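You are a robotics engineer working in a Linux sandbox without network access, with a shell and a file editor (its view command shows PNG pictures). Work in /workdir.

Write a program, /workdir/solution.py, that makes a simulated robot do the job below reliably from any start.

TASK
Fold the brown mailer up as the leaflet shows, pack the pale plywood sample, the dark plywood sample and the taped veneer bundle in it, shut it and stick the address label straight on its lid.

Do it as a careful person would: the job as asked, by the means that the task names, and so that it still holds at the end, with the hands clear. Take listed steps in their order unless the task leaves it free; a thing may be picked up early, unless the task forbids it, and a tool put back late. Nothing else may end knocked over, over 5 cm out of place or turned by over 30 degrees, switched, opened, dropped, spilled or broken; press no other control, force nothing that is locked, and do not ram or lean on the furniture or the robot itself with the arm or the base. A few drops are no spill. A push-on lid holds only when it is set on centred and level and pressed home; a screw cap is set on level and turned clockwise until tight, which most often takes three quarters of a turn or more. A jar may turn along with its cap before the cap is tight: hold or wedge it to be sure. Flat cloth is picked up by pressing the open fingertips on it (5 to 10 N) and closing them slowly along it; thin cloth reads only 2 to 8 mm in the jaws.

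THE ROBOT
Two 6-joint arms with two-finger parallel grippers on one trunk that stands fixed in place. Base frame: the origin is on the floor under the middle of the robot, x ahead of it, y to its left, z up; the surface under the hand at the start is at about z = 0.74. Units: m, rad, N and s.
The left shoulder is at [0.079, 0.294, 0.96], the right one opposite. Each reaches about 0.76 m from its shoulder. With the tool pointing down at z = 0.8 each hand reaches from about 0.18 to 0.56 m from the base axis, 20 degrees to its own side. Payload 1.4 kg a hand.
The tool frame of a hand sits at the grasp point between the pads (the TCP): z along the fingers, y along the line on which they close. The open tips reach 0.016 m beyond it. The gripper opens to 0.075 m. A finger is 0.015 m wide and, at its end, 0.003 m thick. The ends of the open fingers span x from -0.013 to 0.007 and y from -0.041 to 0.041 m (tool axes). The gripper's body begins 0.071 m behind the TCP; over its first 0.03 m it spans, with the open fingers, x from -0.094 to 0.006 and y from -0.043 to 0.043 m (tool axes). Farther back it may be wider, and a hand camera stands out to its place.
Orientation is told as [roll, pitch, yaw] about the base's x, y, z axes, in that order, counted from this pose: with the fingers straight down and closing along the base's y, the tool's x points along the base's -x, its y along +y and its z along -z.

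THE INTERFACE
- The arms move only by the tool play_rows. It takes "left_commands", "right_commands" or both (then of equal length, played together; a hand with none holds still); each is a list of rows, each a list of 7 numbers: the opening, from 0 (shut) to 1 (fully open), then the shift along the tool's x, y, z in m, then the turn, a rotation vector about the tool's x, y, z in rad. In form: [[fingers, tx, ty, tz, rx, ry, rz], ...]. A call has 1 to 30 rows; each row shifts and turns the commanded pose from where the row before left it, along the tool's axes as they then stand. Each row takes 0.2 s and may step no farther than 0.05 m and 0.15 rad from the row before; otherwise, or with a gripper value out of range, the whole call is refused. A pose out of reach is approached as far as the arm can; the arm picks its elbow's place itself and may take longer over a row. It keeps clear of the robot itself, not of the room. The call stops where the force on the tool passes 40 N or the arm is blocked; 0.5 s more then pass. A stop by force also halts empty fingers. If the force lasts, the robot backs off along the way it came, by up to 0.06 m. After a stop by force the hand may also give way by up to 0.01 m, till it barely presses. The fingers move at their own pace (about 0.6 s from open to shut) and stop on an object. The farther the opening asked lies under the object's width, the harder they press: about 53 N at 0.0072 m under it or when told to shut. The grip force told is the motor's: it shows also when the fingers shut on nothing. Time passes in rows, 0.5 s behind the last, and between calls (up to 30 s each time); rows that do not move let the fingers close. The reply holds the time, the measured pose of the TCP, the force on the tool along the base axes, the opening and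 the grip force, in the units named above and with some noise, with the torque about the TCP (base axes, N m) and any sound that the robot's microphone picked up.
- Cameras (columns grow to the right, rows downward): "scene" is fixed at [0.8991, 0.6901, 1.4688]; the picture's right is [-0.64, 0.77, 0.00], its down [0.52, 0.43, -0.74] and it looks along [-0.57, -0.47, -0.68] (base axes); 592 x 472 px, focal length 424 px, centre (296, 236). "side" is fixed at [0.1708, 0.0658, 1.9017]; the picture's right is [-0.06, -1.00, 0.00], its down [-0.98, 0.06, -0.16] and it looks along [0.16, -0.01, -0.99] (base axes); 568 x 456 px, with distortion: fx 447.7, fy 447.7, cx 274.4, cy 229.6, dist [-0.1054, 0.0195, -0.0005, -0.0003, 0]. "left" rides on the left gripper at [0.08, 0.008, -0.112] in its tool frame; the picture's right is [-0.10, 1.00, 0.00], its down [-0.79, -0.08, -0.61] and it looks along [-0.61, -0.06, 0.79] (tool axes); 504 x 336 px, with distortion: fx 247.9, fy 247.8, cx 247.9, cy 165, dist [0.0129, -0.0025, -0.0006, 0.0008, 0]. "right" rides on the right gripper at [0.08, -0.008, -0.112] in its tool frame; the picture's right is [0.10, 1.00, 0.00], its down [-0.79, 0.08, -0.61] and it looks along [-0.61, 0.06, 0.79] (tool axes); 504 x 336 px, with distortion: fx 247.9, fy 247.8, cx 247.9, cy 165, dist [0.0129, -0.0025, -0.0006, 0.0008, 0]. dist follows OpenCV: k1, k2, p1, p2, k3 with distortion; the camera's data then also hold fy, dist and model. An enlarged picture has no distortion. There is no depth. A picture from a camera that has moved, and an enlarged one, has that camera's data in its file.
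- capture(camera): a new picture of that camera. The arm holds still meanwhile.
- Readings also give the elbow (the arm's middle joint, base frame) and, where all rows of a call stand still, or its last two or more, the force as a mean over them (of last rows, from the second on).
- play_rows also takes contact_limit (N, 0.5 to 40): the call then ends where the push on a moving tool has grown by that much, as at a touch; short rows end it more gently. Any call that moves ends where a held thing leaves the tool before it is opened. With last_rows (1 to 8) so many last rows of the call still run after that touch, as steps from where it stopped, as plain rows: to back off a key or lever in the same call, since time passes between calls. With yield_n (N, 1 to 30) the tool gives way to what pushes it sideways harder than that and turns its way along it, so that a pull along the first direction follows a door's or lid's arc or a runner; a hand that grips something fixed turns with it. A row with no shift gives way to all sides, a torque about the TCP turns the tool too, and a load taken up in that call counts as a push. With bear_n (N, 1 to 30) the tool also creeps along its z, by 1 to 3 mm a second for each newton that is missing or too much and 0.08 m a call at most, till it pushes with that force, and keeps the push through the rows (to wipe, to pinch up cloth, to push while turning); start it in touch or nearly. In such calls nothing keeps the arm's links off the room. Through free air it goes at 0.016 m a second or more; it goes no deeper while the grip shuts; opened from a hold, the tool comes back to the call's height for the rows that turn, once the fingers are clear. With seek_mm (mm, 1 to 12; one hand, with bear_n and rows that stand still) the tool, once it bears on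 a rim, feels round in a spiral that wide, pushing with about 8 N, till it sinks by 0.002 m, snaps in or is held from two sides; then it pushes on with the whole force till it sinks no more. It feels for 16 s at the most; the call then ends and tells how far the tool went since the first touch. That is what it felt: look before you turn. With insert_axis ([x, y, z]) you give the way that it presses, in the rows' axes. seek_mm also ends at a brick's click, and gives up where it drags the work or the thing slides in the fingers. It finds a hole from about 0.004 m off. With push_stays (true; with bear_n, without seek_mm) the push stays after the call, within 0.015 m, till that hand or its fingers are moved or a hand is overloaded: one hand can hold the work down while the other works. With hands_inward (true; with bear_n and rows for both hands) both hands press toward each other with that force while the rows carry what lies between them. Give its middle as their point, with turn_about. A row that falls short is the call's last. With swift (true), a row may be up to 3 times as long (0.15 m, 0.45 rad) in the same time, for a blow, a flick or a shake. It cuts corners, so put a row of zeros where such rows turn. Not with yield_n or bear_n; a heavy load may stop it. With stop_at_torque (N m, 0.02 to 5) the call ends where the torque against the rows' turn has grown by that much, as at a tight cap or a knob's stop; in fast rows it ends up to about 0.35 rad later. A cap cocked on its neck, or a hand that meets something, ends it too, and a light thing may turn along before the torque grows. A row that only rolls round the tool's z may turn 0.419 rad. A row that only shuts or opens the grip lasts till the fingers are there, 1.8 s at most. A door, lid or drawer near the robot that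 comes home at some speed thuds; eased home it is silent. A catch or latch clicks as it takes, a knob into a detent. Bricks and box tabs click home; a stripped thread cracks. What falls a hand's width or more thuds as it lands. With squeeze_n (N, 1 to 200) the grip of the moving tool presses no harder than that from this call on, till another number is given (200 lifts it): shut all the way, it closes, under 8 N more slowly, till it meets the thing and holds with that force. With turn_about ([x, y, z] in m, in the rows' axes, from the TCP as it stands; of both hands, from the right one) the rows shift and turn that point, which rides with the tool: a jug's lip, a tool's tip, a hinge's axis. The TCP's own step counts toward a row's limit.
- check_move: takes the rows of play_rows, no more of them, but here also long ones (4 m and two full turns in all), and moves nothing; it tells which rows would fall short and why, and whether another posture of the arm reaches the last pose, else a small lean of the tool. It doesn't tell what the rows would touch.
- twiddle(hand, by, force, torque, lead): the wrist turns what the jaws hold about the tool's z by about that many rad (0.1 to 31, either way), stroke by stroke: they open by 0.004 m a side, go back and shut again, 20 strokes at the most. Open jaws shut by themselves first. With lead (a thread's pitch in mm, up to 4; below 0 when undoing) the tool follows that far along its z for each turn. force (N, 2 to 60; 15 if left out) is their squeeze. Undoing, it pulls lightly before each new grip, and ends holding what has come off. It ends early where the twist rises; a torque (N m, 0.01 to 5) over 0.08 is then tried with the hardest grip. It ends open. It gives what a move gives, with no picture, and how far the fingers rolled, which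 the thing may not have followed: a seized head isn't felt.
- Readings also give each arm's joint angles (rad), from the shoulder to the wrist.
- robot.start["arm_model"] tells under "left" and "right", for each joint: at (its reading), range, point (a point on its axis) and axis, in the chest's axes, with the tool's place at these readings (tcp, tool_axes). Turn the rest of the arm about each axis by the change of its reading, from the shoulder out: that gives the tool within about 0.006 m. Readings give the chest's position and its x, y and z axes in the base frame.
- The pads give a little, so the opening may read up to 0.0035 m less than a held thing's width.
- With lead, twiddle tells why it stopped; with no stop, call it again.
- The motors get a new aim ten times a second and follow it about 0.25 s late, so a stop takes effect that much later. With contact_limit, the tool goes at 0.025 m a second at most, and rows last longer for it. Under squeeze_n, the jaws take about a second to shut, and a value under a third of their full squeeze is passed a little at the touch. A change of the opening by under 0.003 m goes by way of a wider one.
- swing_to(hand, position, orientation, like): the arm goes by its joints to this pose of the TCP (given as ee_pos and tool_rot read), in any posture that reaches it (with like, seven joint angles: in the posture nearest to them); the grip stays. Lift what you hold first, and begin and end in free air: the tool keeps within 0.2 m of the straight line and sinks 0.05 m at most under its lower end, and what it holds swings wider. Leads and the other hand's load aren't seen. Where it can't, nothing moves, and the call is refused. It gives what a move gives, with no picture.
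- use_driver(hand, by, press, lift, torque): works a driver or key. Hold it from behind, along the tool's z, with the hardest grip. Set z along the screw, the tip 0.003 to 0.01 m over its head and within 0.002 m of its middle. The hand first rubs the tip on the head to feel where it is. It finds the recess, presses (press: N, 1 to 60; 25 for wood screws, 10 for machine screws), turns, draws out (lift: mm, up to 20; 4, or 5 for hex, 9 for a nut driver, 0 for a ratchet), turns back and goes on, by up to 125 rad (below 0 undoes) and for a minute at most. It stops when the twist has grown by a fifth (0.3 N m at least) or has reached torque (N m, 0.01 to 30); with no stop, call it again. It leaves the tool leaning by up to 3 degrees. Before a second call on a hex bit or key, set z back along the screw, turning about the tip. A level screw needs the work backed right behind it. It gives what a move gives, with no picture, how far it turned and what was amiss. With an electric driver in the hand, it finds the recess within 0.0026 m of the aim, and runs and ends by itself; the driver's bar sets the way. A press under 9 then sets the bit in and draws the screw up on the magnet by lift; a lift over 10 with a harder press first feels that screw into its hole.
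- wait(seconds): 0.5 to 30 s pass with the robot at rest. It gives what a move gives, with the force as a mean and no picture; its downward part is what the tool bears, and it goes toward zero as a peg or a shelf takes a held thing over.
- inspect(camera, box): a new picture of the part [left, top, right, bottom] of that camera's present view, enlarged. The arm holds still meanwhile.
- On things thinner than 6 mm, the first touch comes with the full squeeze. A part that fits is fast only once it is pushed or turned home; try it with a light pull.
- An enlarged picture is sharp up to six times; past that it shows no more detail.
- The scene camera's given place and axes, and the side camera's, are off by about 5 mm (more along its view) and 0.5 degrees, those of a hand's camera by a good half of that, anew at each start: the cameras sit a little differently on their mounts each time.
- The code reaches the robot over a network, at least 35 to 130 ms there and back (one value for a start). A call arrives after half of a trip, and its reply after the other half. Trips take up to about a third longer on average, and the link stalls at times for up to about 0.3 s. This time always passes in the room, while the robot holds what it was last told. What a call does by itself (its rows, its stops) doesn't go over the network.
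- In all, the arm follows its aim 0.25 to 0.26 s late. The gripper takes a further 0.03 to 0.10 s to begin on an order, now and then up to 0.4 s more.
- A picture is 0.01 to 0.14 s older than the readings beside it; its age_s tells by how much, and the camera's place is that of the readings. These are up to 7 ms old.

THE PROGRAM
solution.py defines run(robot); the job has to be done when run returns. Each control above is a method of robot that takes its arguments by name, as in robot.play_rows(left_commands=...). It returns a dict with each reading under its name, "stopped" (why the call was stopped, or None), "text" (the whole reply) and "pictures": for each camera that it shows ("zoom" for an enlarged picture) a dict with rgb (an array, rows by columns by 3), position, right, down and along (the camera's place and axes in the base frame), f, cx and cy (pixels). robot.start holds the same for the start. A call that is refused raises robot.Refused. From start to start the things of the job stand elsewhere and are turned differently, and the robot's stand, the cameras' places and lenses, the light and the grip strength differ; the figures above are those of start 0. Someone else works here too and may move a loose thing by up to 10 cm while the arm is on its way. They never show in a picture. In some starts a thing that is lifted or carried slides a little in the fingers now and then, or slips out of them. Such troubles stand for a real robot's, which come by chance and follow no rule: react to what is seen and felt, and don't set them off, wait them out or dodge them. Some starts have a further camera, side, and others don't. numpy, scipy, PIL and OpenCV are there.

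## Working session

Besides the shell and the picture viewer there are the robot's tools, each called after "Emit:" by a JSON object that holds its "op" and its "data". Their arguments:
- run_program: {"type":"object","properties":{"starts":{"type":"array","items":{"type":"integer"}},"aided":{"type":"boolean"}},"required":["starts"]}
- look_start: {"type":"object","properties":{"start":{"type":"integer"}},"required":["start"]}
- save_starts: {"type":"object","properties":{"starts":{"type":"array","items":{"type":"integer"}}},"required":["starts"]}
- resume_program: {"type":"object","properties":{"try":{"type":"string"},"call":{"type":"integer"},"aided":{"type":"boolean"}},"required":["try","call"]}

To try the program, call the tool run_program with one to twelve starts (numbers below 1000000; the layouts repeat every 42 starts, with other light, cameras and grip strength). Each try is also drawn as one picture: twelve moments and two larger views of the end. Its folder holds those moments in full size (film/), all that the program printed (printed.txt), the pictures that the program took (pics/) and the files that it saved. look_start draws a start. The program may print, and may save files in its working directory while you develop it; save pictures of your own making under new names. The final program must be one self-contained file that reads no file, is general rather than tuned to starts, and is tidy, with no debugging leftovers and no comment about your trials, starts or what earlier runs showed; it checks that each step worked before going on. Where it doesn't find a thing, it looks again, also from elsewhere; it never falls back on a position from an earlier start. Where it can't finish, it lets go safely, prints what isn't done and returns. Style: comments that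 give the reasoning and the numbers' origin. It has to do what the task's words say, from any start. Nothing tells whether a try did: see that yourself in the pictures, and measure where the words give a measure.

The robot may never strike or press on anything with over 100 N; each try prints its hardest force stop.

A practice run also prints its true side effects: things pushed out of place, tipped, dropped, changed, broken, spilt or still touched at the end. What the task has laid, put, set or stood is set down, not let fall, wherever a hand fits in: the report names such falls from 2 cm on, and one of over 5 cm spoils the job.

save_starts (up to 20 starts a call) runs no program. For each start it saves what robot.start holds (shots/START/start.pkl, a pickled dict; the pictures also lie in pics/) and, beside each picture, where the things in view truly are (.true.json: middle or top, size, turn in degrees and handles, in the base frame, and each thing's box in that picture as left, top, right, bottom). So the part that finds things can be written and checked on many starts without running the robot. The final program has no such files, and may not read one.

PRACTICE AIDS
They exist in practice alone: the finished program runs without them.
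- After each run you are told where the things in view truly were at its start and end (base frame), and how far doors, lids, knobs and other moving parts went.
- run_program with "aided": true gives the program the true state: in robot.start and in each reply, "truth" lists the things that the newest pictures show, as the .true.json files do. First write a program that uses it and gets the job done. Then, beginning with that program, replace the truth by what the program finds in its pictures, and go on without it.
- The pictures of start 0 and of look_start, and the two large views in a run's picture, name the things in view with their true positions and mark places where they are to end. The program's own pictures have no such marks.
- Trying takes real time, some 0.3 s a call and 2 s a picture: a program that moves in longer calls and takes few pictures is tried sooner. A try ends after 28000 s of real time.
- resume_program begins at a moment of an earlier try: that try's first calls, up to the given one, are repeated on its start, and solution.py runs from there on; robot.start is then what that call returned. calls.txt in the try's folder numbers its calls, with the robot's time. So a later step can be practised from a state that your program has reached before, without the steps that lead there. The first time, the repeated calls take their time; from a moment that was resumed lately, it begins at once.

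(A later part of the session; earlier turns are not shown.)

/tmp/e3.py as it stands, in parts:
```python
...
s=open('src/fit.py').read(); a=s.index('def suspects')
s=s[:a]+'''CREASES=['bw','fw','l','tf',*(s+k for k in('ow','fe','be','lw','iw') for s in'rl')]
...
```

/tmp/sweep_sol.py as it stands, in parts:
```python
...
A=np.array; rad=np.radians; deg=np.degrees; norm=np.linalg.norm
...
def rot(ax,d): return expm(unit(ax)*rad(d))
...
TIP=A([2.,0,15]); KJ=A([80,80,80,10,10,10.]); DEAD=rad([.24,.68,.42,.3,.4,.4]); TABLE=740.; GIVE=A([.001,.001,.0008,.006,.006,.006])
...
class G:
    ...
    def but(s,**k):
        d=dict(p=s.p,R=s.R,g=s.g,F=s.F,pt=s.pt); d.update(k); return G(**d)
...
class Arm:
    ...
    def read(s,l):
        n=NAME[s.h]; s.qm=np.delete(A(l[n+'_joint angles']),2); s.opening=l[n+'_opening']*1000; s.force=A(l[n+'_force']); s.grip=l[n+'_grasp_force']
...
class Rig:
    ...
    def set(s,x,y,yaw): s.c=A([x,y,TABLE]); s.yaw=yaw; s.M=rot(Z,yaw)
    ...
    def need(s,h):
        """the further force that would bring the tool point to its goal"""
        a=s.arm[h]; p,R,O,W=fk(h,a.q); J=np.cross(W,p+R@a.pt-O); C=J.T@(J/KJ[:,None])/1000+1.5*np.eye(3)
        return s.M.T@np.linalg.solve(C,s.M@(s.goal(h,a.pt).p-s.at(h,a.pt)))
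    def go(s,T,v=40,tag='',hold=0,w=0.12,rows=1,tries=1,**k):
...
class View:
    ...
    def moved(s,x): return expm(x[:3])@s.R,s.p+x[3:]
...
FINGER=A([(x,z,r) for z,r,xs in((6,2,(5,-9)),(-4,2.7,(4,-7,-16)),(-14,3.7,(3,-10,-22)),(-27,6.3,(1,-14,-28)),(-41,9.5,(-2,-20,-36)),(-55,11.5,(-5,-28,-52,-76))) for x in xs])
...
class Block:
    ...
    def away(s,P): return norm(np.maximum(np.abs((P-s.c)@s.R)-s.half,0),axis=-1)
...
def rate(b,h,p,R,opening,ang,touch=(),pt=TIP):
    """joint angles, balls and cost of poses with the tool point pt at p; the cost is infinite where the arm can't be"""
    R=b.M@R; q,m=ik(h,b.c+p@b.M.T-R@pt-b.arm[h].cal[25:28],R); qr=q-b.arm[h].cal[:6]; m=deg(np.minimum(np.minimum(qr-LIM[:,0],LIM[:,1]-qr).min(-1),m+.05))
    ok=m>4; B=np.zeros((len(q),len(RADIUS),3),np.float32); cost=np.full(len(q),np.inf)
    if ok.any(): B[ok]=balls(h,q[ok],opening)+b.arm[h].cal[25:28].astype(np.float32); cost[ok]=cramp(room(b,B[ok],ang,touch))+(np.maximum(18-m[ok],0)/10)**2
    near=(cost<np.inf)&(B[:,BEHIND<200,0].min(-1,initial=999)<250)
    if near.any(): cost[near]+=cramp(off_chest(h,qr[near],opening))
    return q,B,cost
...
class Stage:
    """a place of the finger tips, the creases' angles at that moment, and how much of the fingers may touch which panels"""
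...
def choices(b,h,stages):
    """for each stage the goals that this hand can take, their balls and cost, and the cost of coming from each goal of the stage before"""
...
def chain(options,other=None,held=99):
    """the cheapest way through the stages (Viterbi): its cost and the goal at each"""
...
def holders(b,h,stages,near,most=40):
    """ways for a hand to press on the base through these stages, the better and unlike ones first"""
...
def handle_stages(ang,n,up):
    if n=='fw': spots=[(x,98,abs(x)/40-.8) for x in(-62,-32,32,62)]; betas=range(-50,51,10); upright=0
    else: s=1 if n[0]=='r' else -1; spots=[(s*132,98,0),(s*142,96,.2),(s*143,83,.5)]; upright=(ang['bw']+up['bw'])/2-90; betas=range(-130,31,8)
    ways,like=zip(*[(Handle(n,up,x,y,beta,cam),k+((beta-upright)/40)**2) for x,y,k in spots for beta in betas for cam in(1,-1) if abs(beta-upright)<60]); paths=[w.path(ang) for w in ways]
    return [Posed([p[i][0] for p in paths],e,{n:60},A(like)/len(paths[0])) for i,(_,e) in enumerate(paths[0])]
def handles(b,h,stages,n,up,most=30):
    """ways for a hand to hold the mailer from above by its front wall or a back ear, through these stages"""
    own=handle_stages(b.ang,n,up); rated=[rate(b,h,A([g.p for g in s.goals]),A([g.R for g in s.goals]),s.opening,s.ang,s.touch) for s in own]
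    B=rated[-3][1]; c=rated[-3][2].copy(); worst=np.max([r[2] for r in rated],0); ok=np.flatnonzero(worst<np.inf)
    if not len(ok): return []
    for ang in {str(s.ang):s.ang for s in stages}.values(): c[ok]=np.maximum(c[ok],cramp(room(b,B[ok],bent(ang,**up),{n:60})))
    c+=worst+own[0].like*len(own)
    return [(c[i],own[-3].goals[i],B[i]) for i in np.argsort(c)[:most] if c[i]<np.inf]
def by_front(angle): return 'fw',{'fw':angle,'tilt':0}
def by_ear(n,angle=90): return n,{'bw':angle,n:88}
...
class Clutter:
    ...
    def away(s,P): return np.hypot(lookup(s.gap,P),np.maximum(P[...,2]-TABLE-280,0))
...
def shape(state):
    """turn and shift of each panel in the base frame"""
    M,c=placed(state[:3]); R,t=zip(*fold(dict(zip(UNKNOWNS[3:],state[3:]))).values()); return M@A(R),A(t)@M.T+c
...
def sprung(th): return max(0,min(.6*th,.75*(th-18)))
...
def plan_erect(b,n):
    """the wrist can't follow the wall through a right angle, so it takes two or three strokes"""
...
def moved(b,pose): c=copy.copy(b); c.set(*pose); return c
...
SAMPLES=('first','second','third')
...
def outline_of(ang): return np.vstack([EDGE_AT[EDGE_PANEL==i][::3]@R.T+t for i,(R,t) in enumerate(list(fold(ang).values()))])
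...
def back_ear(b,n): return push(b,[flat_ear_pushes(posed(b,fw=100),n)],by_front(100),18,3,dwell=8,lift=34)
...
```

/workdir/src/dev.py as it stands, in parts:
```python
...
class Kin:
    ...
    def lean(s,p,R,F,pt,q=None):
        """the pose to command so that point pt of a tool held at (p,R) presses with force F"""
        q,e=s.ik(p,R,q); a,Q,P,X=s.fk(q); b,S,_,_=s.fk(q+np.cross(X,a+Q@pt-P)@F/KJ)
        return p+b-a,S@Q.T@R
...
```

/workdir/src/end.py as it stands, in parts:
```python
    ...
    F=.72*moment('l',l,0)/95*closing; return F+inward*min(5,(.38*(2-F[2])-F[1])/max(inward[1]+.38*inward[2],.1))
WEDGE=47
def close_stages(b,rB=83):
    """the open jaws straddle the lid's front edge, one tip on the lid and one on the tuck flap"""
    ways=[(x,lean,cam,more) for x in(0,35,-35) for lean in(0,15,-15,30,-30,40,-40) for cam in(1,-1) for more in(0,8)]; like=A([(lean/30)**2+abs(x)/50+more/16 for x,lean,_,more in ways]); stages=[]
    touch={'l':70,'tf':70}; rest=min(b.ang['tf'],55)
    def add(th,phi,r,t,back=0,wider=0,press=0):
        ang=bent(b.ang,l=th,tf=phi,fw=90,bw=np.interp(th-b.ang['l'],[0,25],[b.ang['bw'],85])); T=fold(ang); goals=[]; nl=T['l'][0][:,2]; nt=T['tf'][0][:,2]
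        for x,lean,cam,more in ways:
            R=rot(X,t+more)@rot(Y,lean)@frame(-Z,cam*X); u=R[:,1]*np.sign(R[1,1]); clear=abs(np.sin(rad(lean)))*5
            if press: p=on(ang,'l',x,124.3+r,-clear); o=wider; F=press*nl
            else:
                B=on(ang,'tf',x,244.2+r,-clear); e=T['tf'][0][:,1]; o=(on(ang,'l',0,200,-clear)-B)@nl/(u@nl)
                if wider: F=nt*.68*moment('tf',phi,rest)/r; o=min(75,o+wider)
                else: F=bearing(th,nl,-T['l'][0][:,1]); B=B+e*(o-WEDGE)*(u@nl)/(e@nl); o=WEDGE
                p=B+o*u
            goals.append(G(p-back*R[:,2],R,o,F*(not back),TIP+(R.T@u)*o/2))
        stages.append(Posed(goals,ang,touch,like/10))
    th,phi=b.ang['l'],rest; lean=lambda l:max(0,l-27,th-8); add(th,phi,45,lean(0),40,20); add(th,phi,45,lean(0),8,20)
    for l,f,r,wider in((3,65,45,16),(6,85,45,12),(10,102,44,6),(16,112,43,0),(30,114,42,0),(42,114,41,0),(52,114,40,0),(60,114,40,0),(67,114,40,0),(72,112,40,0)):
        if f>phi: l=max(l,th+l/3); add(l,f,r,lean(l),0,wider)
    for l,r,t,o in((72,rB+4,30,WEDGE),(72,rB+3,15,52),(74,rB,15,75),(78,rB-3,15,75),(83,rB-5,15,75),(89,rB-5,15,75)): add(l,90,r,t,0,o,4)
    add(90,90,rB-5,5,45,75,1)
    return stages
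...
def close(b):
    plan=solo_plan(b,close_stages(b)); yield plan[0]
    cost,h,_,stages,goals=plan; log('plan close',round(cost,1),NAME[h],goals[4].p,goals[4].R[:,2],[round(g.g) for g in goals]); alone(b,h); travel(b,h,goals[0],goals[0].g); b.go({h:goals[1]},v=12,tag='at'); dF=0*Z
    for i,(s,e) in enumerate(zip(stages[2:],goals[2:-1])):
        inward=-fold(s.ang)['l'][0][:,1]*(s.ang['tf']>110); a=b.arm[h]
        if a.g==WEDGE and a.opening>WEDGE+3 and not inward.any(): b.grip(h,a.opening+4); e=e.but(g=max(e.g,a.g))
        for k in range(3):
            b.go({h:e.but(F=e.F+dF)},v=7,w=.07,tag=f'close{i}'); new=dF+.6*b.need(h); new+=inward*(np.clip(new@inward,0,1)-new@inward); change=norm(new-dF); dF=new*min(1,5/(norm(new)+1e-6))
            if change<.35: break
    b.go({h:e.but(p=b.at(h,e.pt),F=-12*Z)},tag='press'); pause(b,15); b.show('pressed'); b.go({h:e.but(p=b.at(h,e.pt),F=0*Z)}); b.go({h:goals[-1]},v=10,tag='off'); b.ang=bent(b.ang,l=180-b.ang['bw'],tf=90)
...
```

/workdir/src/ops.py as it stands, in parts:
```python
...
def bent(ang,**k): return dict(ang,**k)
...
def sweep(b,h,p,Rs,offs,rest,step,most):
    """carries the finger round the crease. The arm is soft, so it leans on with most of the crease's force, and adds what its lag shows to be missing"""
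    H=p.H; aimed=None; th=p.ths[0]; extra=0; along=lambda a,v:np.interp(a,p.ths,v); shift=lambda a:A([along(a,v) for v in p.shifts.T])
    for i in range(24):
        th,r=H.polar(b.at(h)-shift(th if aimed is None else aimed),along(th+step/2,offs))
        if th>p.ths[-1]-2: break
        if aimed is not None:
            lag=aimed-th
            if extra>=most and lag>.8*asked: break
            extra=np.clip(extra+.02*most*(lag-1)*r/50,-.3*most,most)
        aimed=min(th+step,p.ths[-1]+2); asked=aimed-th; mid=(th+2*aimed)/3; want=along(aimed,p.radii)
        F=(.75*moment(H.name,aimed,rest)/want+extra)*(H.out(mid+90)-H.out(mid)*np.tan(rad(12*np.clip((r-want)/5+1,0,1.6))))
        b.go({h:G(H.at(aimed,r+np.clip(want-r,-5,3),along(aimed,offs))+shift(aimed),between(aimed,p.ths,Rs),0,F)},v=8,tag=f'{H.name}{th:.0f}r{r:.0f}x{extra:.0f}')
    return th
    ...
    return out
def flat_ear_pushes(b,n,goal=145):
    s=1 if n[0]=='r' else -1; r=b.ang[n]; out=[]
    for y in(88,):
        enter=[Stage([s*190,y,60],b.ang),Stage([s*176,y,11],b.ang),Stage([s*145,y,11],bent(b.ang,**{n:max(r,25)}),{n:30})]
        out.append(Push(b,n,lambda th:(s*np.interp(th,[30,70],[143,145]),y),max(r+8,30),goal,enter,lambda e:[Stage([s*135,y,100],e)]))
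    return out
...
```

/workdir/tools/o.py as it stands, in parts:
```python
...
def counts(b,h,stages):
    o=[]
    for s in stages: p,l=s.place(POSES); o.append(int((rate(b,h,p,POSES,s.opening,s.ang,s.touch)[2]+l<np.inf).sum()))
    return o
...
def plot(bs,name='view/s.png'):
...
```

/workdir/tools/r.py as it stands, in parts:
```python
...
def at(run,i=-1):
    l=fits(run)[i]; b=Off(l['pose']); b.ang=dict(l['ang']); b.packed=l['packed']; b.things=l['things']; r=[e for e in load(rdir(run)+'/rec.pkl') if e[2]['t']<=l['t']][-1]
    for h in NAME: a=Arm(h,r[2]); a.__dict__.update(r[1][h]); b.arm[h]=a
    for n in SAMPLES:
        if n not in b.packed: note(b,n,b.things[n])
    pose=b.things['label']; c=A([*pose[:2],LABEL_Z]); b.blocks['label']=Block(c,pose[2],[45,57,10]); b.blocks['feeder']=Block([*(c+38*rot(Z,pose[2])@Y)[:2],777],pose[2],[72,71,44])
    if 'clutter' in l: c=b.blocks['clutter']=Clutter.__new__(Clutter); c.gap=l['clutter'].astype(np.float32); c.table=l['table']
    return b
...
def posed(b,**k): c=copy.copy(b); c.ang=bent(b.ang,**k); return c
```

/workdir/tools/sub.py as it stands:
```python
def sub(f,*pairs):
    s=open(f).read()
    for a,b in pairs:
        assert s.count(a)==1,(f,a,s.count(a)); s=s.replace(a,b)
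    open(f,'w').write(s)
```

```bash
cd /workdir; cp src/end.py src/end_v6.py; cp src/ops.py src/ops_v11.py; cp src/x19.py src/x20.py; cat tools/sub.py tools/mk.py; cat > /tmp/e.py <<'E'
exec(open('tools/sub.py').read())
sub('src/end.py',("WEDGE=47","WEDGE=42"),
("lean=lambda l:max(0,l-27,th-8); add(th,phi,45,lean(0),40,20); add(th,phi,45,lean(0),8,20)","lean=lambda l:max(0,l-25,th-8); add(th,phi,34,lean(0),40,24); add(th,phi,34,lean(0),8,24)"),
("((3,65,45,16),(6,85,45,12),(10,102,44,6),(16,112,43,0),(30,114,42,0),(42,114,41,0),(52,114,40,0),(60,114,40,0),(67,114,40,0),(72,112,40,0)):\n        if f>phi: l=max(l,th+l/3); add",
 "((8,65,47.5,15),(12,85,50,12),(12,112,43,9),(22,116,42,0),(35,117,42,0),(46,117,42,0),(57,117,42,0),(67,117,42,0),(72,112,42,0)):\n        if f>phi: l=max(l,th+l*(.7 if wider else .5))+.35*(50-rest)*(wider>0); add"),
("""        for k in range(3):
            b.go({h:e.but(F=e.F+dF)},v=7,w=.07,tag=f'close{i}'); new=dF+.6*b.need(h);""","""        for k in range(1 if s.ang['l']<70 else 3):
            b.go({h:e.but(F=e.F+dF)},v=7,w=.07,tag=f'close{i}'); new=dF+(.3 if s.ang['l']<70 else .6)*b.need(h);"""))
sub('src/ops.py',
("        if th>p.ths[-1]-2: break\n","        if th>p.ths[-1]-2-10*(r<p.radii[-1]-12): break\n"),
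("""        enter=[Stage([s*190,y,60],b.ang),Stage([s*176,y,11],b.ang),Stage([s*145,y,11],bent(b.ang,**{n:max(r,25)}),{n:30})]""",
"""        flap=Block([s*170,0,12],0,[66,63,12]); graze=lambda R:(np.maximum(2-(flap.away([s*145,y,11]+(SHUT[:,:3]-TIP)@np.swapaxes(R,1,2))-SHUT[:,3]).min(-1),0)/2)**2
        enter=[Stage([s*190,y,60],b.ang),Stage([s*176,y,11],b.ang),Stage([s*145,y,11],bent(b.ang,**{n:max(r,25)}),{n:30},like=graze)]"""),
("def flat_ear_pushes","SHUT=A([(x,y*r,z,r) for x,z,r in FINGER for y in(1,-1)])\ndef flat_ear_pushes"))
E
python3 /tmp/e.py; tools/brief.sh 070 277;  tools/brief.sh 070 278; cat tools/mock.py | head -60
```

```text
def sub(f,*pairs):
    s=open(f).read()
    for a,b in pairs:
        assert s.count(a)==1,(f,a,s.count(a)); s=s.replace(a,b)
    open(f,'w').write(s)
# mk.py EXP [RUN CALL]: builds solution.py from lib.py + geo.py + ops.py + EXP; with RUN CALL embeds the commanded state at that call
import sys,pickle,glob,base64
exec(open("/workdir/tools/keep.py").read())
pre='CMD=None\nCALS=%r\n'%({k:{h:c.tolist() for h,c in v.items()} for k,v in pickle.load(open('/workdir/tools/cals.pkl','rb')).items()},)
if len(sys.argv)>2:
    d=sorted(glob.glob(f'/workdir/runs/{sys.argv[2]}*'))[0]; n=int(sys.argv[3])
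    t=float([l for l in open(d+'/calls.txt') if l.split()[0]==str(n)][0].split()[1])
    f=open(d+'/rec.pkl','rb'); best=None
    try:
        while 1:
            r=pickle.load(f)
            if r[2]['t']<=t+0.06: best=r
    except EOFError: pass
    print('resume after',best[0],best[2]['t']); pre+='import pickle,base64\nCMD=pickle.loads(base64.b64decode(%r))\n'%base64.b64encode(pickle.dumps(best[1]))
open('/workdir/solution.py','w').write(''.join(open(f'/workdir/src/{n}.py').read() for n in('lib','geo','vis','plan','see','fit','ops','end',sys.argv[1])))
== 070_start277
 cal9/12 cal9/11 [277,232,-40]  q0.79  q0.79  q0.8
WALL: fw=inf haul [353,194,-123]  fw=4 !slip fw31
WALL: fw=7 fw86 lfe-11 rfe-10 | EARS: rbe=0 rbe84 | EARS: lbe=inf RETRY the arms find no way  | EARS: lbe=inf RETRY the arms find no way  | EARS: lbe=inf RETRY the arms find no way  | EARS: lbe=inf RETRY the arms find no way  FAIL fold the back ears [1, 1, 1, 4] 39
== 070_start278
 cal10/10 cal10/10 [310,-40,-75]  | WALL: fw=inf Tf haul [347,-19,-94]  fw=5 fw27
WALL: fw=inf Tt haul [347,67,-123]  fw=5 fw86 lfe-13 rfe-13
EARS: rbe=2 rbe87 | EARS: lbe=7 carry [345,-12,-106]  lbe=0 lbe88
WALL: lbe=inf RETRY the arms find no way  | WALL: lbe=inf RETRY the arms find no way  | WALL: lbe=inf RETRY the arms find no way  | WALL: lbe=inf RETRY the arms find no way  FAIL raise the back wall [1, 1, 1, 1, 4] 205
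# smoke test of solution.py on an ideal robot: mock.py START
import os,sys,pickle,json,glob
s0=int(sys.argv[1]); os.makedirs(f'/tmp/m_start{s0}',exist_ok=True); os.chdir(f'/tmp/m_start{s0}'); exec(open(os.environ.get('SOL','/workdir/solution.py')).read())
class Mock:
    Refused=Exception
    def __init__(s):
        s.start=pickle.load(open(f'/workdir/shots/{s0%42}/start.pkl','rb')); s.t=0; s.n=0
        s.start['truth']=[t for f in glob.glob(f'/workdir/shots/{s0%42}/pics/*.true.json') for t in json.load(open(f))['things']]
        if 0:
            for h in NAME: s.start[NAME[h]+'_joint angles']=np.insert(CMD[h]['qc'],2,0)
            s.start['truth']=[]; ANG.update(CMD['ang'])
        s.pose={h:fk(h,np.delete(A(s.start[NAME[h]+'_joint angles']),2))[:2] for h in NAME}; s.l=dict(s.start,text='',stopped=None,truth=[]); s.l['text']='t: 0'
    def play_rows(s,**k):
        for h in NAME:
            p,R=s.pose[h]
            for r in k.get(NAME[h]+'_commands',[]): p=p+R@A(r[1:4])*1000; R=R@expm(r[4:]); s.l[NAME[h]+'_opening']=r[0]*.075
            s.pose[h]=p,R; s.l[NAME[h]+'_joint angles']=np.insert(ik(h,p,R)[0],2,0)
        s.t+=.5+.2*max(len(k.get(n+'_commands',[])) for n in NAME.values()); s.l['t']=round(s.t,1); return dict(s.l)
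    def capture(s,camera): return dict(s.l,pictures=s.start['pictures'])
    def inspect(s,**k): return dict(s.l)
    def wait(s,seconds): return dict(s.l)
    def swing_to(s,**k): return dict(s.l)
Rig.need=lambda s,h:A([0,0,1e-6]); Rig.at=lambda s,h,pt=TIP:s.goal(h,pt).p
ANG={k:0 for k in(*PANELS,'tilt')}; ANG.update({a.split('=')[0]:float(a.split('=')[1]) for a in sys.argv[2:]}); _tr=Rig.truth
_b=Rig.box
def _box(s):
    if not hasattr(s,'boxed'): _b(s); s.boxed=1
Rig.box=_box
def after(name,f):
    old=globals()[name]
    def new(b,*a,**k):
        g=old(b,*a,**k); yield next(g); next(g,None); b.latched.add(a[0]); b.ang=bent(b.ang,**f(*a))
    globals()[name]=new
after('roll',lambda n:dict({n+k:a for k,a in LATCHED.items()},fw=87,bw=84))
_tk=take_ear
def take_ear(b,h,*a):
    try: _tk(b,h,*a)
    except Short as e:
        if str(e)!='ear slips': raise
fit_sheet=lambda *a:(A([2,1,0,-4,1,3,0.]),1); Rig.axes=lambda s,h:s.goal(h).R
def look(b): b.truth(); log('ANG',b.last['t'],A([*b.c[:2],b.yaw]).round())
def survey(b):
    b.box(); b.joints({h:WATCH for h in NAME},75); T={n.split()[0]:A([t['centre'][0]*1000,t['centre'][1]*1000,t['yaw']]) for n,t in b.th.items() if 'sample' in n or 'bundle' in n or n=='address label'}
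    for n,k in zip(SAMPLES,('pale','dark','taped')): note(b,n,T[k])
    note_label(b,T['address']); views=[View(p) for c,p in m.start['pictures'].items() if c in b.fixed]; st=m.start
    for v in views: mask_arms(v,{h:(np.delete(A(st[NAME[h]+'_joint angles']),2),75,0) for h in NAME})
    known=footprint(b,25)|np.any([k.away(GRID*[1,1,0]+k.c*Z)<(55 if n=='feeder' else 30) for n,k in b.blocks.items()],0)|((GRID[...,0]<590)&(GRID[...,0]>200)&(np.abs(GRID[...,1]-40)<600)); b.blocks['clutter']=Clutter(views,known)
_rt=retreat
def retreat(b):
    if not os.path.exists('state.pkl'): pickle.dump({k:v for k,v in b.__dict__.items() if k not in('r','last','cams')},open('state.pkl','wb'))
    if os.environ.get('STOP','1')=='1': raise KeyboardInterrupt
    _rt(b)
if os.path.exists('state.pkl'): os.remove('state.pkl')
label_on=lambda b,p,*a:(A(p),1); seek=lambda *a:0; snap=lambda *a:None; find_label=lambda v:(0,0); fit_label=lambda v,p:(B.things['label'],1)
_rd=Arm.read
def _r(s,l): _rd(s,l); s.opening=47 if abs(s.opening-40)<.1 else s.opening
Arm.read=_r; _i=Rig.__init__
def _init(s,r): global B; B=s; _i(s,r)
Rig.__init__=_init
m=Mock(); t0=time.time()
```

```bash
cd /workdir; export OMP_NUM_THREADS=1; cat > /tmp/p.py <<'E'
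exec(open('/workdir/tools/r.py').read())
bs=[at('070/277',0),at('070/277',-1),at('070/278',0),at('070/278',-1)]
plot(bs); im=cv2.imread('view/s.png'); cv2.imwrite('view/s.png',im); print(im.shape)
a=cv2.imread('shots/25/pics/000_scene.png'); b=cv2.imread('shots/26/pics/000_scene.png'); top=np.hstack([a,cv2.resize(b,(a.shape[1],a.shape[0]))]); s=top.shape[1]/im.shape[1]; cv2.imwrite('view/s.png',np.vstack([top,cv2.resize(im,(top.shape[1],int(im.shape[0]*s)))]))
for b in bs: print(b.c,b.yaw,b.things)
E
python3 /tmp/p.py; cat src/see.py | tail -45
```

```text
(180, 1204, 3)
[276.9 231.7 740. ] -39.55180660496069 {'first': array([205., 490., 168.]), 'second': array([ 225., -205.,  174.]), 'third': array([345., 595.,  66.]), 'label': array([ 515., -125., -100.])}
[353.3 194.4 740. ] -123.62562025941956 {'first': array([205., 490., 168.]), 'second': array([ 225., -205.,  174.]), 'third': array([345., 595.,  66.]), 'label': array([ 515., -125., -100.])}
[310.3 -39.7 740. ] -75.38324993496391 {'first': array([280., 275., 102.]), 'second': array([ 320., -385.,   30.]), 'third': array([495., 355.,   0.]), 'label': array([ 580., -270.,  -90.])}
[347.4 -13.6 740. ] -105.93655128728606 {'first': array([380., 450.,   0.]), 'second': array([ 320., -385.,   30.]), 'third': array([240., 450., 120.]), 'label': array([ 580., -270.,  -90.])}
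        x,r,_=settle(lambda x:np.concatenate([((v.pixel(at(x,P))-E)*n).sum(1) for v,P,E,n in found]),x,np.diag(1/A([25,25,20.])**2),max(.7,L/4))
    return pose+x,(np.abs(r)<1.5).sum()/max(tried,24)
def greening(fall,c): return (fall[...,0]-fall[...,1]+.3*np.abs(fall[...,0]))/(c.mean(-1)+20)
def find_samples(views,mailer):
    """poses of the wooden blocks that lie free on the table, the surer ones first"""
    wood,table=laid_out(views,TABLE+9,is_wood,is_table); wood[mailer]=0; table[mailer]=.7; inside=rectangle((50,22)); ring=rectangle((72,47))-rectangle((57,32))
    score,yaw=match([(wood-table,inside),(table-wood,ring)],range(0,180,6)); score[mailer]=0; found=[]
    while score.max()>1:
        i=np.unravel_index(score.argmax(),score.shape); found.append((A([*GRID[i][:2],yaw[i]]),score[i])); score[norm(GRID-GRID[i],axis=-1)<50]=0
    return found
def fit_sample(views,pose): return fit_block(views,pose,SAMPLE,TABLE+9,is_wood,is_table,greening)
def find_label(views):
    """the white label lies on the dark feeder, which reaches out behind it"""
    white,dark=laid_out(views,LABEL_Z,is_white,is_dark); score,yaw=match([(white-.5*dark,rectangle((30,42))),(dark-white,rectangle((55,52),(0,38))*(1-rectangle((38,50))))],range(-270,90,5))
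    i=np.unravel_index(score.argmax(),score.shape); return A([*GRID[i][:2],yaw[i]]),score[i]
def paling(fall,c): return fall[...,2]/(c[...,2]+20)
def fit_label(views,pose): return fit_block(views,pose,LABEL,LABEL_Z,lambda c:c.min(-1)>110,lambda c:~is_white(c),paling,(8,5,3,3))
class Clutter:
    """whatever hides the table and is nothing known; it is taken to be as high as the leaflet's stand"""
    def __init__(s,views,known):
        bare=np.any([laid_out([v],TABLE,is_table)[0]>.5 for v in views],0); s.table=cv2.morphologyEx((bare|known).astype(np.uint8),cv2.MORPH_CLOSE,np.ones((3,3)))
        inner=cv2.morphologyEx(s.table,cv2.MORPH_OPEN,np.ones((9,9))); i,j=(np.flatnonzero(inner.sum(k)>25) for k in(1,0)); top=np.zeros_like(inner); top[i[0]:,j[0]+3:j[-1]-2]=1
        solid=cv2.morphologyEx((1-s.table)*top,cv2.MORPH_OPEN,np.ones((7,7)))*(GRID[...,0]>430); s.gap=cv2.distanceTransform(1-solid.astype(np.uint8),cv2.DIST_L2,5)*CELL
    def away(s,P): return np.hypot(lookup(s.gap,P),np.maximum(P[...,2]-TABLE-280,0))
def lookup(m,P): return m[tuple(np.clip(((P[...,k]-GRID[0,0,k])/CELL+.5).astype(int),0,m.shape[k]-1) for k in(0,1))]
def sheet(g,x,P):
    """where the points P of a label lie that hangs from the place g.p, the rear of its middle line; g.R are its axes there.
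    x: its shift along these, its turn about them, and by how much it bends down over its length"""
    v=P[:,1]+HELD; bend=rad(x[6])/90*v; L=np.c_[P[:,0],v*np.sinc(bend/np.pi),-v*bend/2]
    return (L@expm(rad(x[3:6])).T+x[:3])@g.R.T+g.p
HELD=32
def fit_sheet(views,g):
    """fits the hanging label to the pictures. Gives its x and the share of its outline that was found"""
    P,T=np.split(A([[s*33,v,0,0,1,0] for s in(1,-1) for v in range(-38,43,5)]+[[u,s*45,0,1,0,0] for s in(1,-1) for u in range(-29,30,5)],float),2,1); best=0,np.zeros(7)
    for first in([0,0,0,-8,0,0,0],[0,0,0,-8,0,12,0],[0,0,0,-8,0,-12,0],[0,0,0,-24,0,0,0],[0,0,0,8,0,0,0]):
        x=A(first,float)
        for L in(20,14,9,6,4,3,3):
            found=[]; tried=0
            for v in views:
                Q=sheet(g,x,P); U,n=normals(v,Q,sheet(g,x,P+T)-Q,sheet(g,x,1.02*P)-Q,None); l=max(2,round(L*v.f[0]/norm(g.p-v.p)/1.5)); o,fall,c,e,ok=v.across(U,n,l); shown=v.shows(Q,U)
                off,good=peaks(o,paling(fall,c),ok&is_paper(c)&~is_paper(e),l,.06); good&=shown; found.append((v,P[good],(U+off[:,None]*n)[good],n[good],l/L)); tried+=shown.sum()
            x,r,_=settle(lambda x:np.concatenate([((v.pixel(sheet(g,x,P))-E)*n).sum(1)/k for v,P,E,n,k in found]),x,np.diag(1/A([6,6,3,14,8,12,15.])**2),max(.7,L/4))
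        best=max(best,((np.abs(r)<1.5).sum()/max(tried,40),x),key=lambda e:e[0])
    return best[::-1]
def is_paper(c): return (c.min(-1)>110)&(np.abs(yellowness(c))<.05)
```

View /workdir/view/s.png

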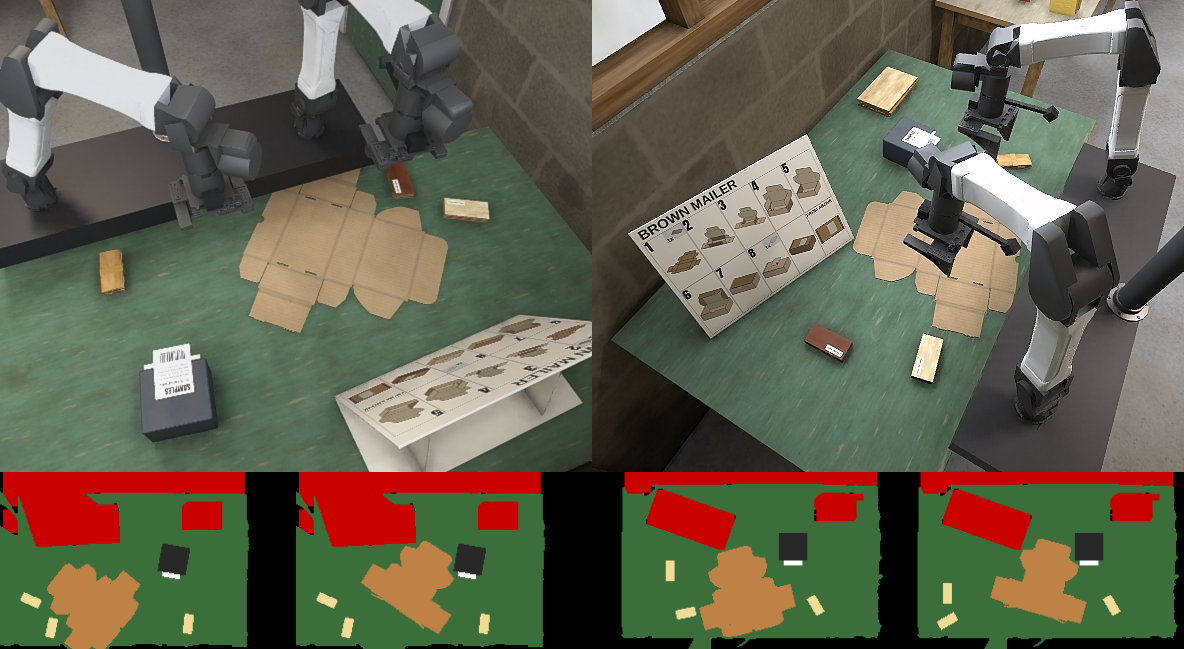

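```bash
cd /workdir; export OMP_NUM_THREADS=1; grep -E "there" runs/070_start278/log.txt | tail -64 | awk '{printf "%s ", $0} NR%4==0{print ""}' | sed 's/there//g; s/  */ /g; s/\.//g' | head -16; grep -E "there" runs/070_start277/log.txt | tail -30| awk '{printf "%s ", $0} NR%4==0{print ""}' | sed 's/there//g; s/  */ /g; s/\.//g'; cat > /tmp/p.py <<'E'
exec(open('/workdir/tools/r.py').read())
b=at('070/278',-1); print({k:round(v) for k,v in b.ang.items() if abs(v)>2})
for n in('rbe','lbe'):
  for stroke in(60,44,30):
    ang=bent(b.ang,fw=87,tilt=0); stages=[]
    while ang['bw']<47:
        top=min(90,ang['bw']+stroke); more=handle_stages(ang,*by_ear(n,top)); more[0].fresh=True; stages+=more; ang=bent(ang,bw=sprung(top))
        if len(stages)>40: break
    for h in NAME:
        o=choices(b,h,stages); hs=handles(b,-h,stages,*by_front(87)); 
        print(n,stroke,NAME[h],o and round(chain(o)[0],1),len(hs),[int((rate(b,h,A([g.p for g in s.goals]),A([g.R for g in s.goals]),s.opening,s.ang,s.touch)[2]<np.inf).sum()) for s in stages], o and hs and min(chain(o,B)[0]+c for c,g,B in hs), o and min([chain(o,B)[0]+c for c,g,B in holders(b,-h,stages,lambda P,o:norm(P[:,:2],axis=1)/60)],default=None))
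b=at('070/277',-1); print({k:round(v) for k,v in b.ang.items() if abs(v)>2})
p=flat_ear_pushes(posed(b,fw=100),'lbe')[0]
for h in NAME: print(counts(b,h,p.stages),len(handles(b,-h,p.stages,*by_front(100))))
E
python3 /tmp/p.py
```

```text
 [ 3275 -1536 -459] ['second'] inf [ 3275 2264 -1359] ['first'] inf [3275 64 -459] ['second'] inf [ 3275 2864 -1359] ['first', 'third'] inf 
 [3475 -136 -939] [] inf [ 3275 264 -1059] [] inf [ 3675 664 -1299] [] inf [ 3275 464 -1179] [] inf 
 [ 3475 -1336 -579] ['second'] inf [ 3275 1064 -1179] [] inf [ 3275 664 -1299] [] inf [3275 -736 -759] ['second'] inf 
 [3275 -736 -639] ['second'] inf [ 3275 1664 -1299] ['first'] inf [3475 1664 -519] ['first', 'second', 'third'] inf [3275 -936 -459] ['second'] inf 
 [3475 1064 -459] ['first', 'second'] inf [ 3275 2864 -1119] ['first', 'third'] inf [3275 1064 -579] ['second', 'third'] inf [3275 1664 -639] ['first', 'second', 'third'] inf 
 [ 3275 -1536 -459] ['second'] inf [ 3275 2264 -1359] ['first'] inf [3275 64 -459] ['second'] inf [ 3275 2864 -1359] ['first', 'third'] inf 
 [3474 -134 -939] [] inf [ 3274 266 -1059] [] inf [ 3674 666 -1299] [] inf [ 3474 -1334 -579] ['second'] inf 
 [ 3274 466 -1179] [] inf [ 3274 1066 -1179] [] inf [ 3274 666 -1299] [] inf [3274 -734 -759] ['second'] inf 
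 [3274 -734 -639] ['second'] inf [ 3274 1666 -1299] ['first'] inf [3474 1666 -519] ['first', 'second', 'third'] inf [3274 -934 -459] ['second'] inf 
 [3474 1066 -459] ['first', 'second'] inf [3274 1066 -579] ['second', 'third'] inf [ 3274 2866 -1119] ['first', 'third'] inf [3274 1666 -639] ['first', 'second', 'third'] inf 
 [ 3274 -1534 -459] ['second'] inf [ 3274 2266 -1359] ['first'] inf [3274 66 -459] ['second'] inf [ 3274 2866 -1359] ['first', 'third'] inf 
 [3474 -134 -939] [] inf [ 3274 266 -1059] [] inf [ 3674 666 -1299] [] inf [ 3474 -1334 -579] ['second'] inf 
 [ 3274 466 -1179] [] inf [ 3274 1066 -1179] [] inf [ 3274 666 -1299] [] inf [3274 -734 -759] ['second'] inf 
 [3274 -734 -639] ['second'] inf [ 3274 1666 -1299] ['first'] inf [3474 1666 -519] ['first', 'second', 'third'] inf [3274 -934 -459] ['second'] inf 
 [3474 1066 -459] ['first', 'second'] inf [3274 1066 -579] ['second', 'third'] inf [ 3274 2866 -1119] ['first', 'third'] inf [3274 1666 -639] ['first', 'second', 'third'] inf 
 [ 3274 -1534 -459] ['second'] inf [ 3274 2266 -1359] ['first'] inf [3274 66 -459] ['second'] inf [ 3274 2866 -1359] ['first', 'third'] inf 
 [2774 2316 -395] ['first', 'third'] inf [ 3574 1916 -1235] [] 51 [ 3533 2343 -1296] [] inf [ 3533 2344 -1296] [] inf 
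 [ 3533 2344 -1296] [] inf [ 3533 2344 -1296] [] inf [ 3533 2344 -1296] [] inf [ 3533 2344 -1296] [] inf 
{'fw': 86, 'rfe': -14, 'rbe': 87, 'lfe': -13, 'lbe': 88}
rbe 60 left None 24 [3, 3, 9, 11, 17, 21, 7, 10, 4, 4, 11, 18, 15, 5, 0, 8] None None
rbe 60 right inf 30 [18, 22, 28, 27, 25, 20, 14, 23, 19, 20, 20, 19, 9, 1, 2, 16] inf inf
rbe 44 left None 24 [6, 6, 9, 10, 16, 9, 14, 8, 8, 12, 18, 21, 7, 11, 9, 9, 14, 21, 13, 5, 8, 8, 10, 17, 15, 6, 0, 8] None None
rbe 44 right None 30 [21, 25, 28, 27, 26, 22, 27, 24, 27, 26, 24, 16, 12, 24, 23, 23, 22, 16, 7, 5, 20, 20, 20, 19, 10, 2, 0, 17] None None
rbe 30 left inf 24 [9, 7, 9, 11, 10, 12, 9, 7, 9, 15, 9, 11, 9, 8, 11, 17, 8, 11, 11, 9, 13, 18, 8, 12, 9, 9, 14, 21, 8, 11, 11, 11, 15, 21, 8, 11, 8, 9, 14, 21, 7, 9] inf inf
rbe 30 right 1.1 30 [24, 26, 28, 27, 23, 27, 25, 28, 28, 26, 22, 27, 25, 27, 27, 25, 21, 26, 26, 27, 27, 23, 18, 25, 25, 28, 26, 24, 17, 24, 24, 28, 26, 22, 15, 23, 24, 26, 24, 20, 14, 24] 1.6699897082284727 3.210781121444362
lbe 60 left inf 24 [10, 12, 18, 19, 26, 24, 29, 24, 12, 13, 20, 20, 17, 10, 15, 21] inf inf
lbe 60 right inf 30 [10, 7, 21, 24, 30, 34, 37, 32, 13, 15, 25, 30, 21, 10, 19, 31] inf inf
lbe 44 left 30.5 24 [13, 15, 18, 19, 24, 29, 21, 15, 17, 21, 26, 22, 28, 21, 15, 18, 22, 22, 16, 20, 21, 18, 19, 20, 17, 11, 15, 21] 31.81189510919081 39.62386472755644
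lbe 44 right inf 30 [16, 13, 23, 25, 28, 38, 29, 20, 21, 25, 30, 32, 37, 31, 21, 22, 26, 32, 19, 31, 30, 25, 24, 30, 21, 11, 19, 31] inf inf
lbe 30 left 25.9 24 [16, 16, 18, 19, 30, 21, 18, 16, 18, 23, 30, 21, 18, 17, 20, 25, 30, 19, 19, 18, 22, 25, 29, 21, 18, 18, 23, 26, 29, 18, 18, 20, 24, 25, 28, 20, 17, 18, 23, 24, 29, 18] 27.222977607912107 32.660558176649545
lbe 30 right inf 30 [22, 17, 23, 24, 38, 26, 23, 21, 23, 28, 38, 26, 23, 21, 24, 31, 39, 27, 27, 23, 28, 31, 38, 28, 24, 24, 28, 34, 40, 27, 28, 24, 28, 35, 37, 29, 24, 23, 27, 34, 37, 24] inf inf
{'fw': 86, 'rfe': -10, 'rbe': 82, 'lfe': -10}
[660, 374, 419, 6, 88, 241, 426, 592, 653, 625, 488, 316, 910] 0
[21, 0, 23, 0, 0, 0, 1, 112, 201, 149, 11, 0, 268] 26
```

```bash
cd /workdir; export OMP_NUM_THREADS=1; sed -i "s#^def posed(b,\*\*k).*#exec(open('/workdir/src/x20.py').read().replace(\"LK=open('fits.pkl','wb')\",''))#" tools/r.py; cat > /tmp/p.py <<'E'
exec(open('/workdir/tools/r.py').read())
b=at('070/277',-1); b.latched=set()
for n in SAMPLES: del b.blocks[n]
E=outline_of(b.ang); t=time.time()
for yaw in range(-180,1,15):
    o=f'{yaw:5} '
    for y in(320,240,160,80,0):
        for x in range(460,250,-20):
            P=A([x,y,TABLE+10.])+E*[1,1,0]@rot(Z,yaw).T
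            if min(k.away(P).min() for k in b.blocks.values())>14: break
        else: o+=' '*14; continue
        c=moved(b,(x,y,yaw)); o+=f' {x}:{next(back_ear(c,"lbe")):3.0f}/{plan_erect(c,"rbe")[0]:3.0f}  '
    print(o,flush=True)
print(time.time()-t)
E
python3 /tmp/p.py
```

```text
 -180  380:inf/inf   380:inf/inf   320:inf/inf   300:inf/inf                
 -165  360:inf/inf   340:inf/inf   300:inf/inf   260:inf/inf   260:inf/inf  
 -150  380:inf/inf   360:inf/inf   260:inf/inf                              
 -135  360:inf/inf   360:inf/inf                                            
 -120  320:inf/inf   320:inf/inf                                            
 -105  300:inf/inf   300:inf/inf   300:  5/inf                              
  -90  300:  7/inf   300:inf/inf   300:  5/inf                              
  -75  300:  4/inf   300:  2/inf   300:  1/inf   320:  1/inf                
  -60  300: 11/inf   320:  2/inf   320:  4/inf   300:  5/inf                
  -45  340:inf/inf   340:inf/inf   340:  9/inf   260:inf/inf   260:inf/inf  
  -30  360:inf/inf   380:inf/inf   380:inf/inf   280:inf/inf                
  -15  360:inf/inf   380:inf/inf   380:inf/inf   420:inf/inf                
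    0  380:inf/inf   380:inf/inf   380:inf/inf   380:inf/inf                
36.12906002998352
```

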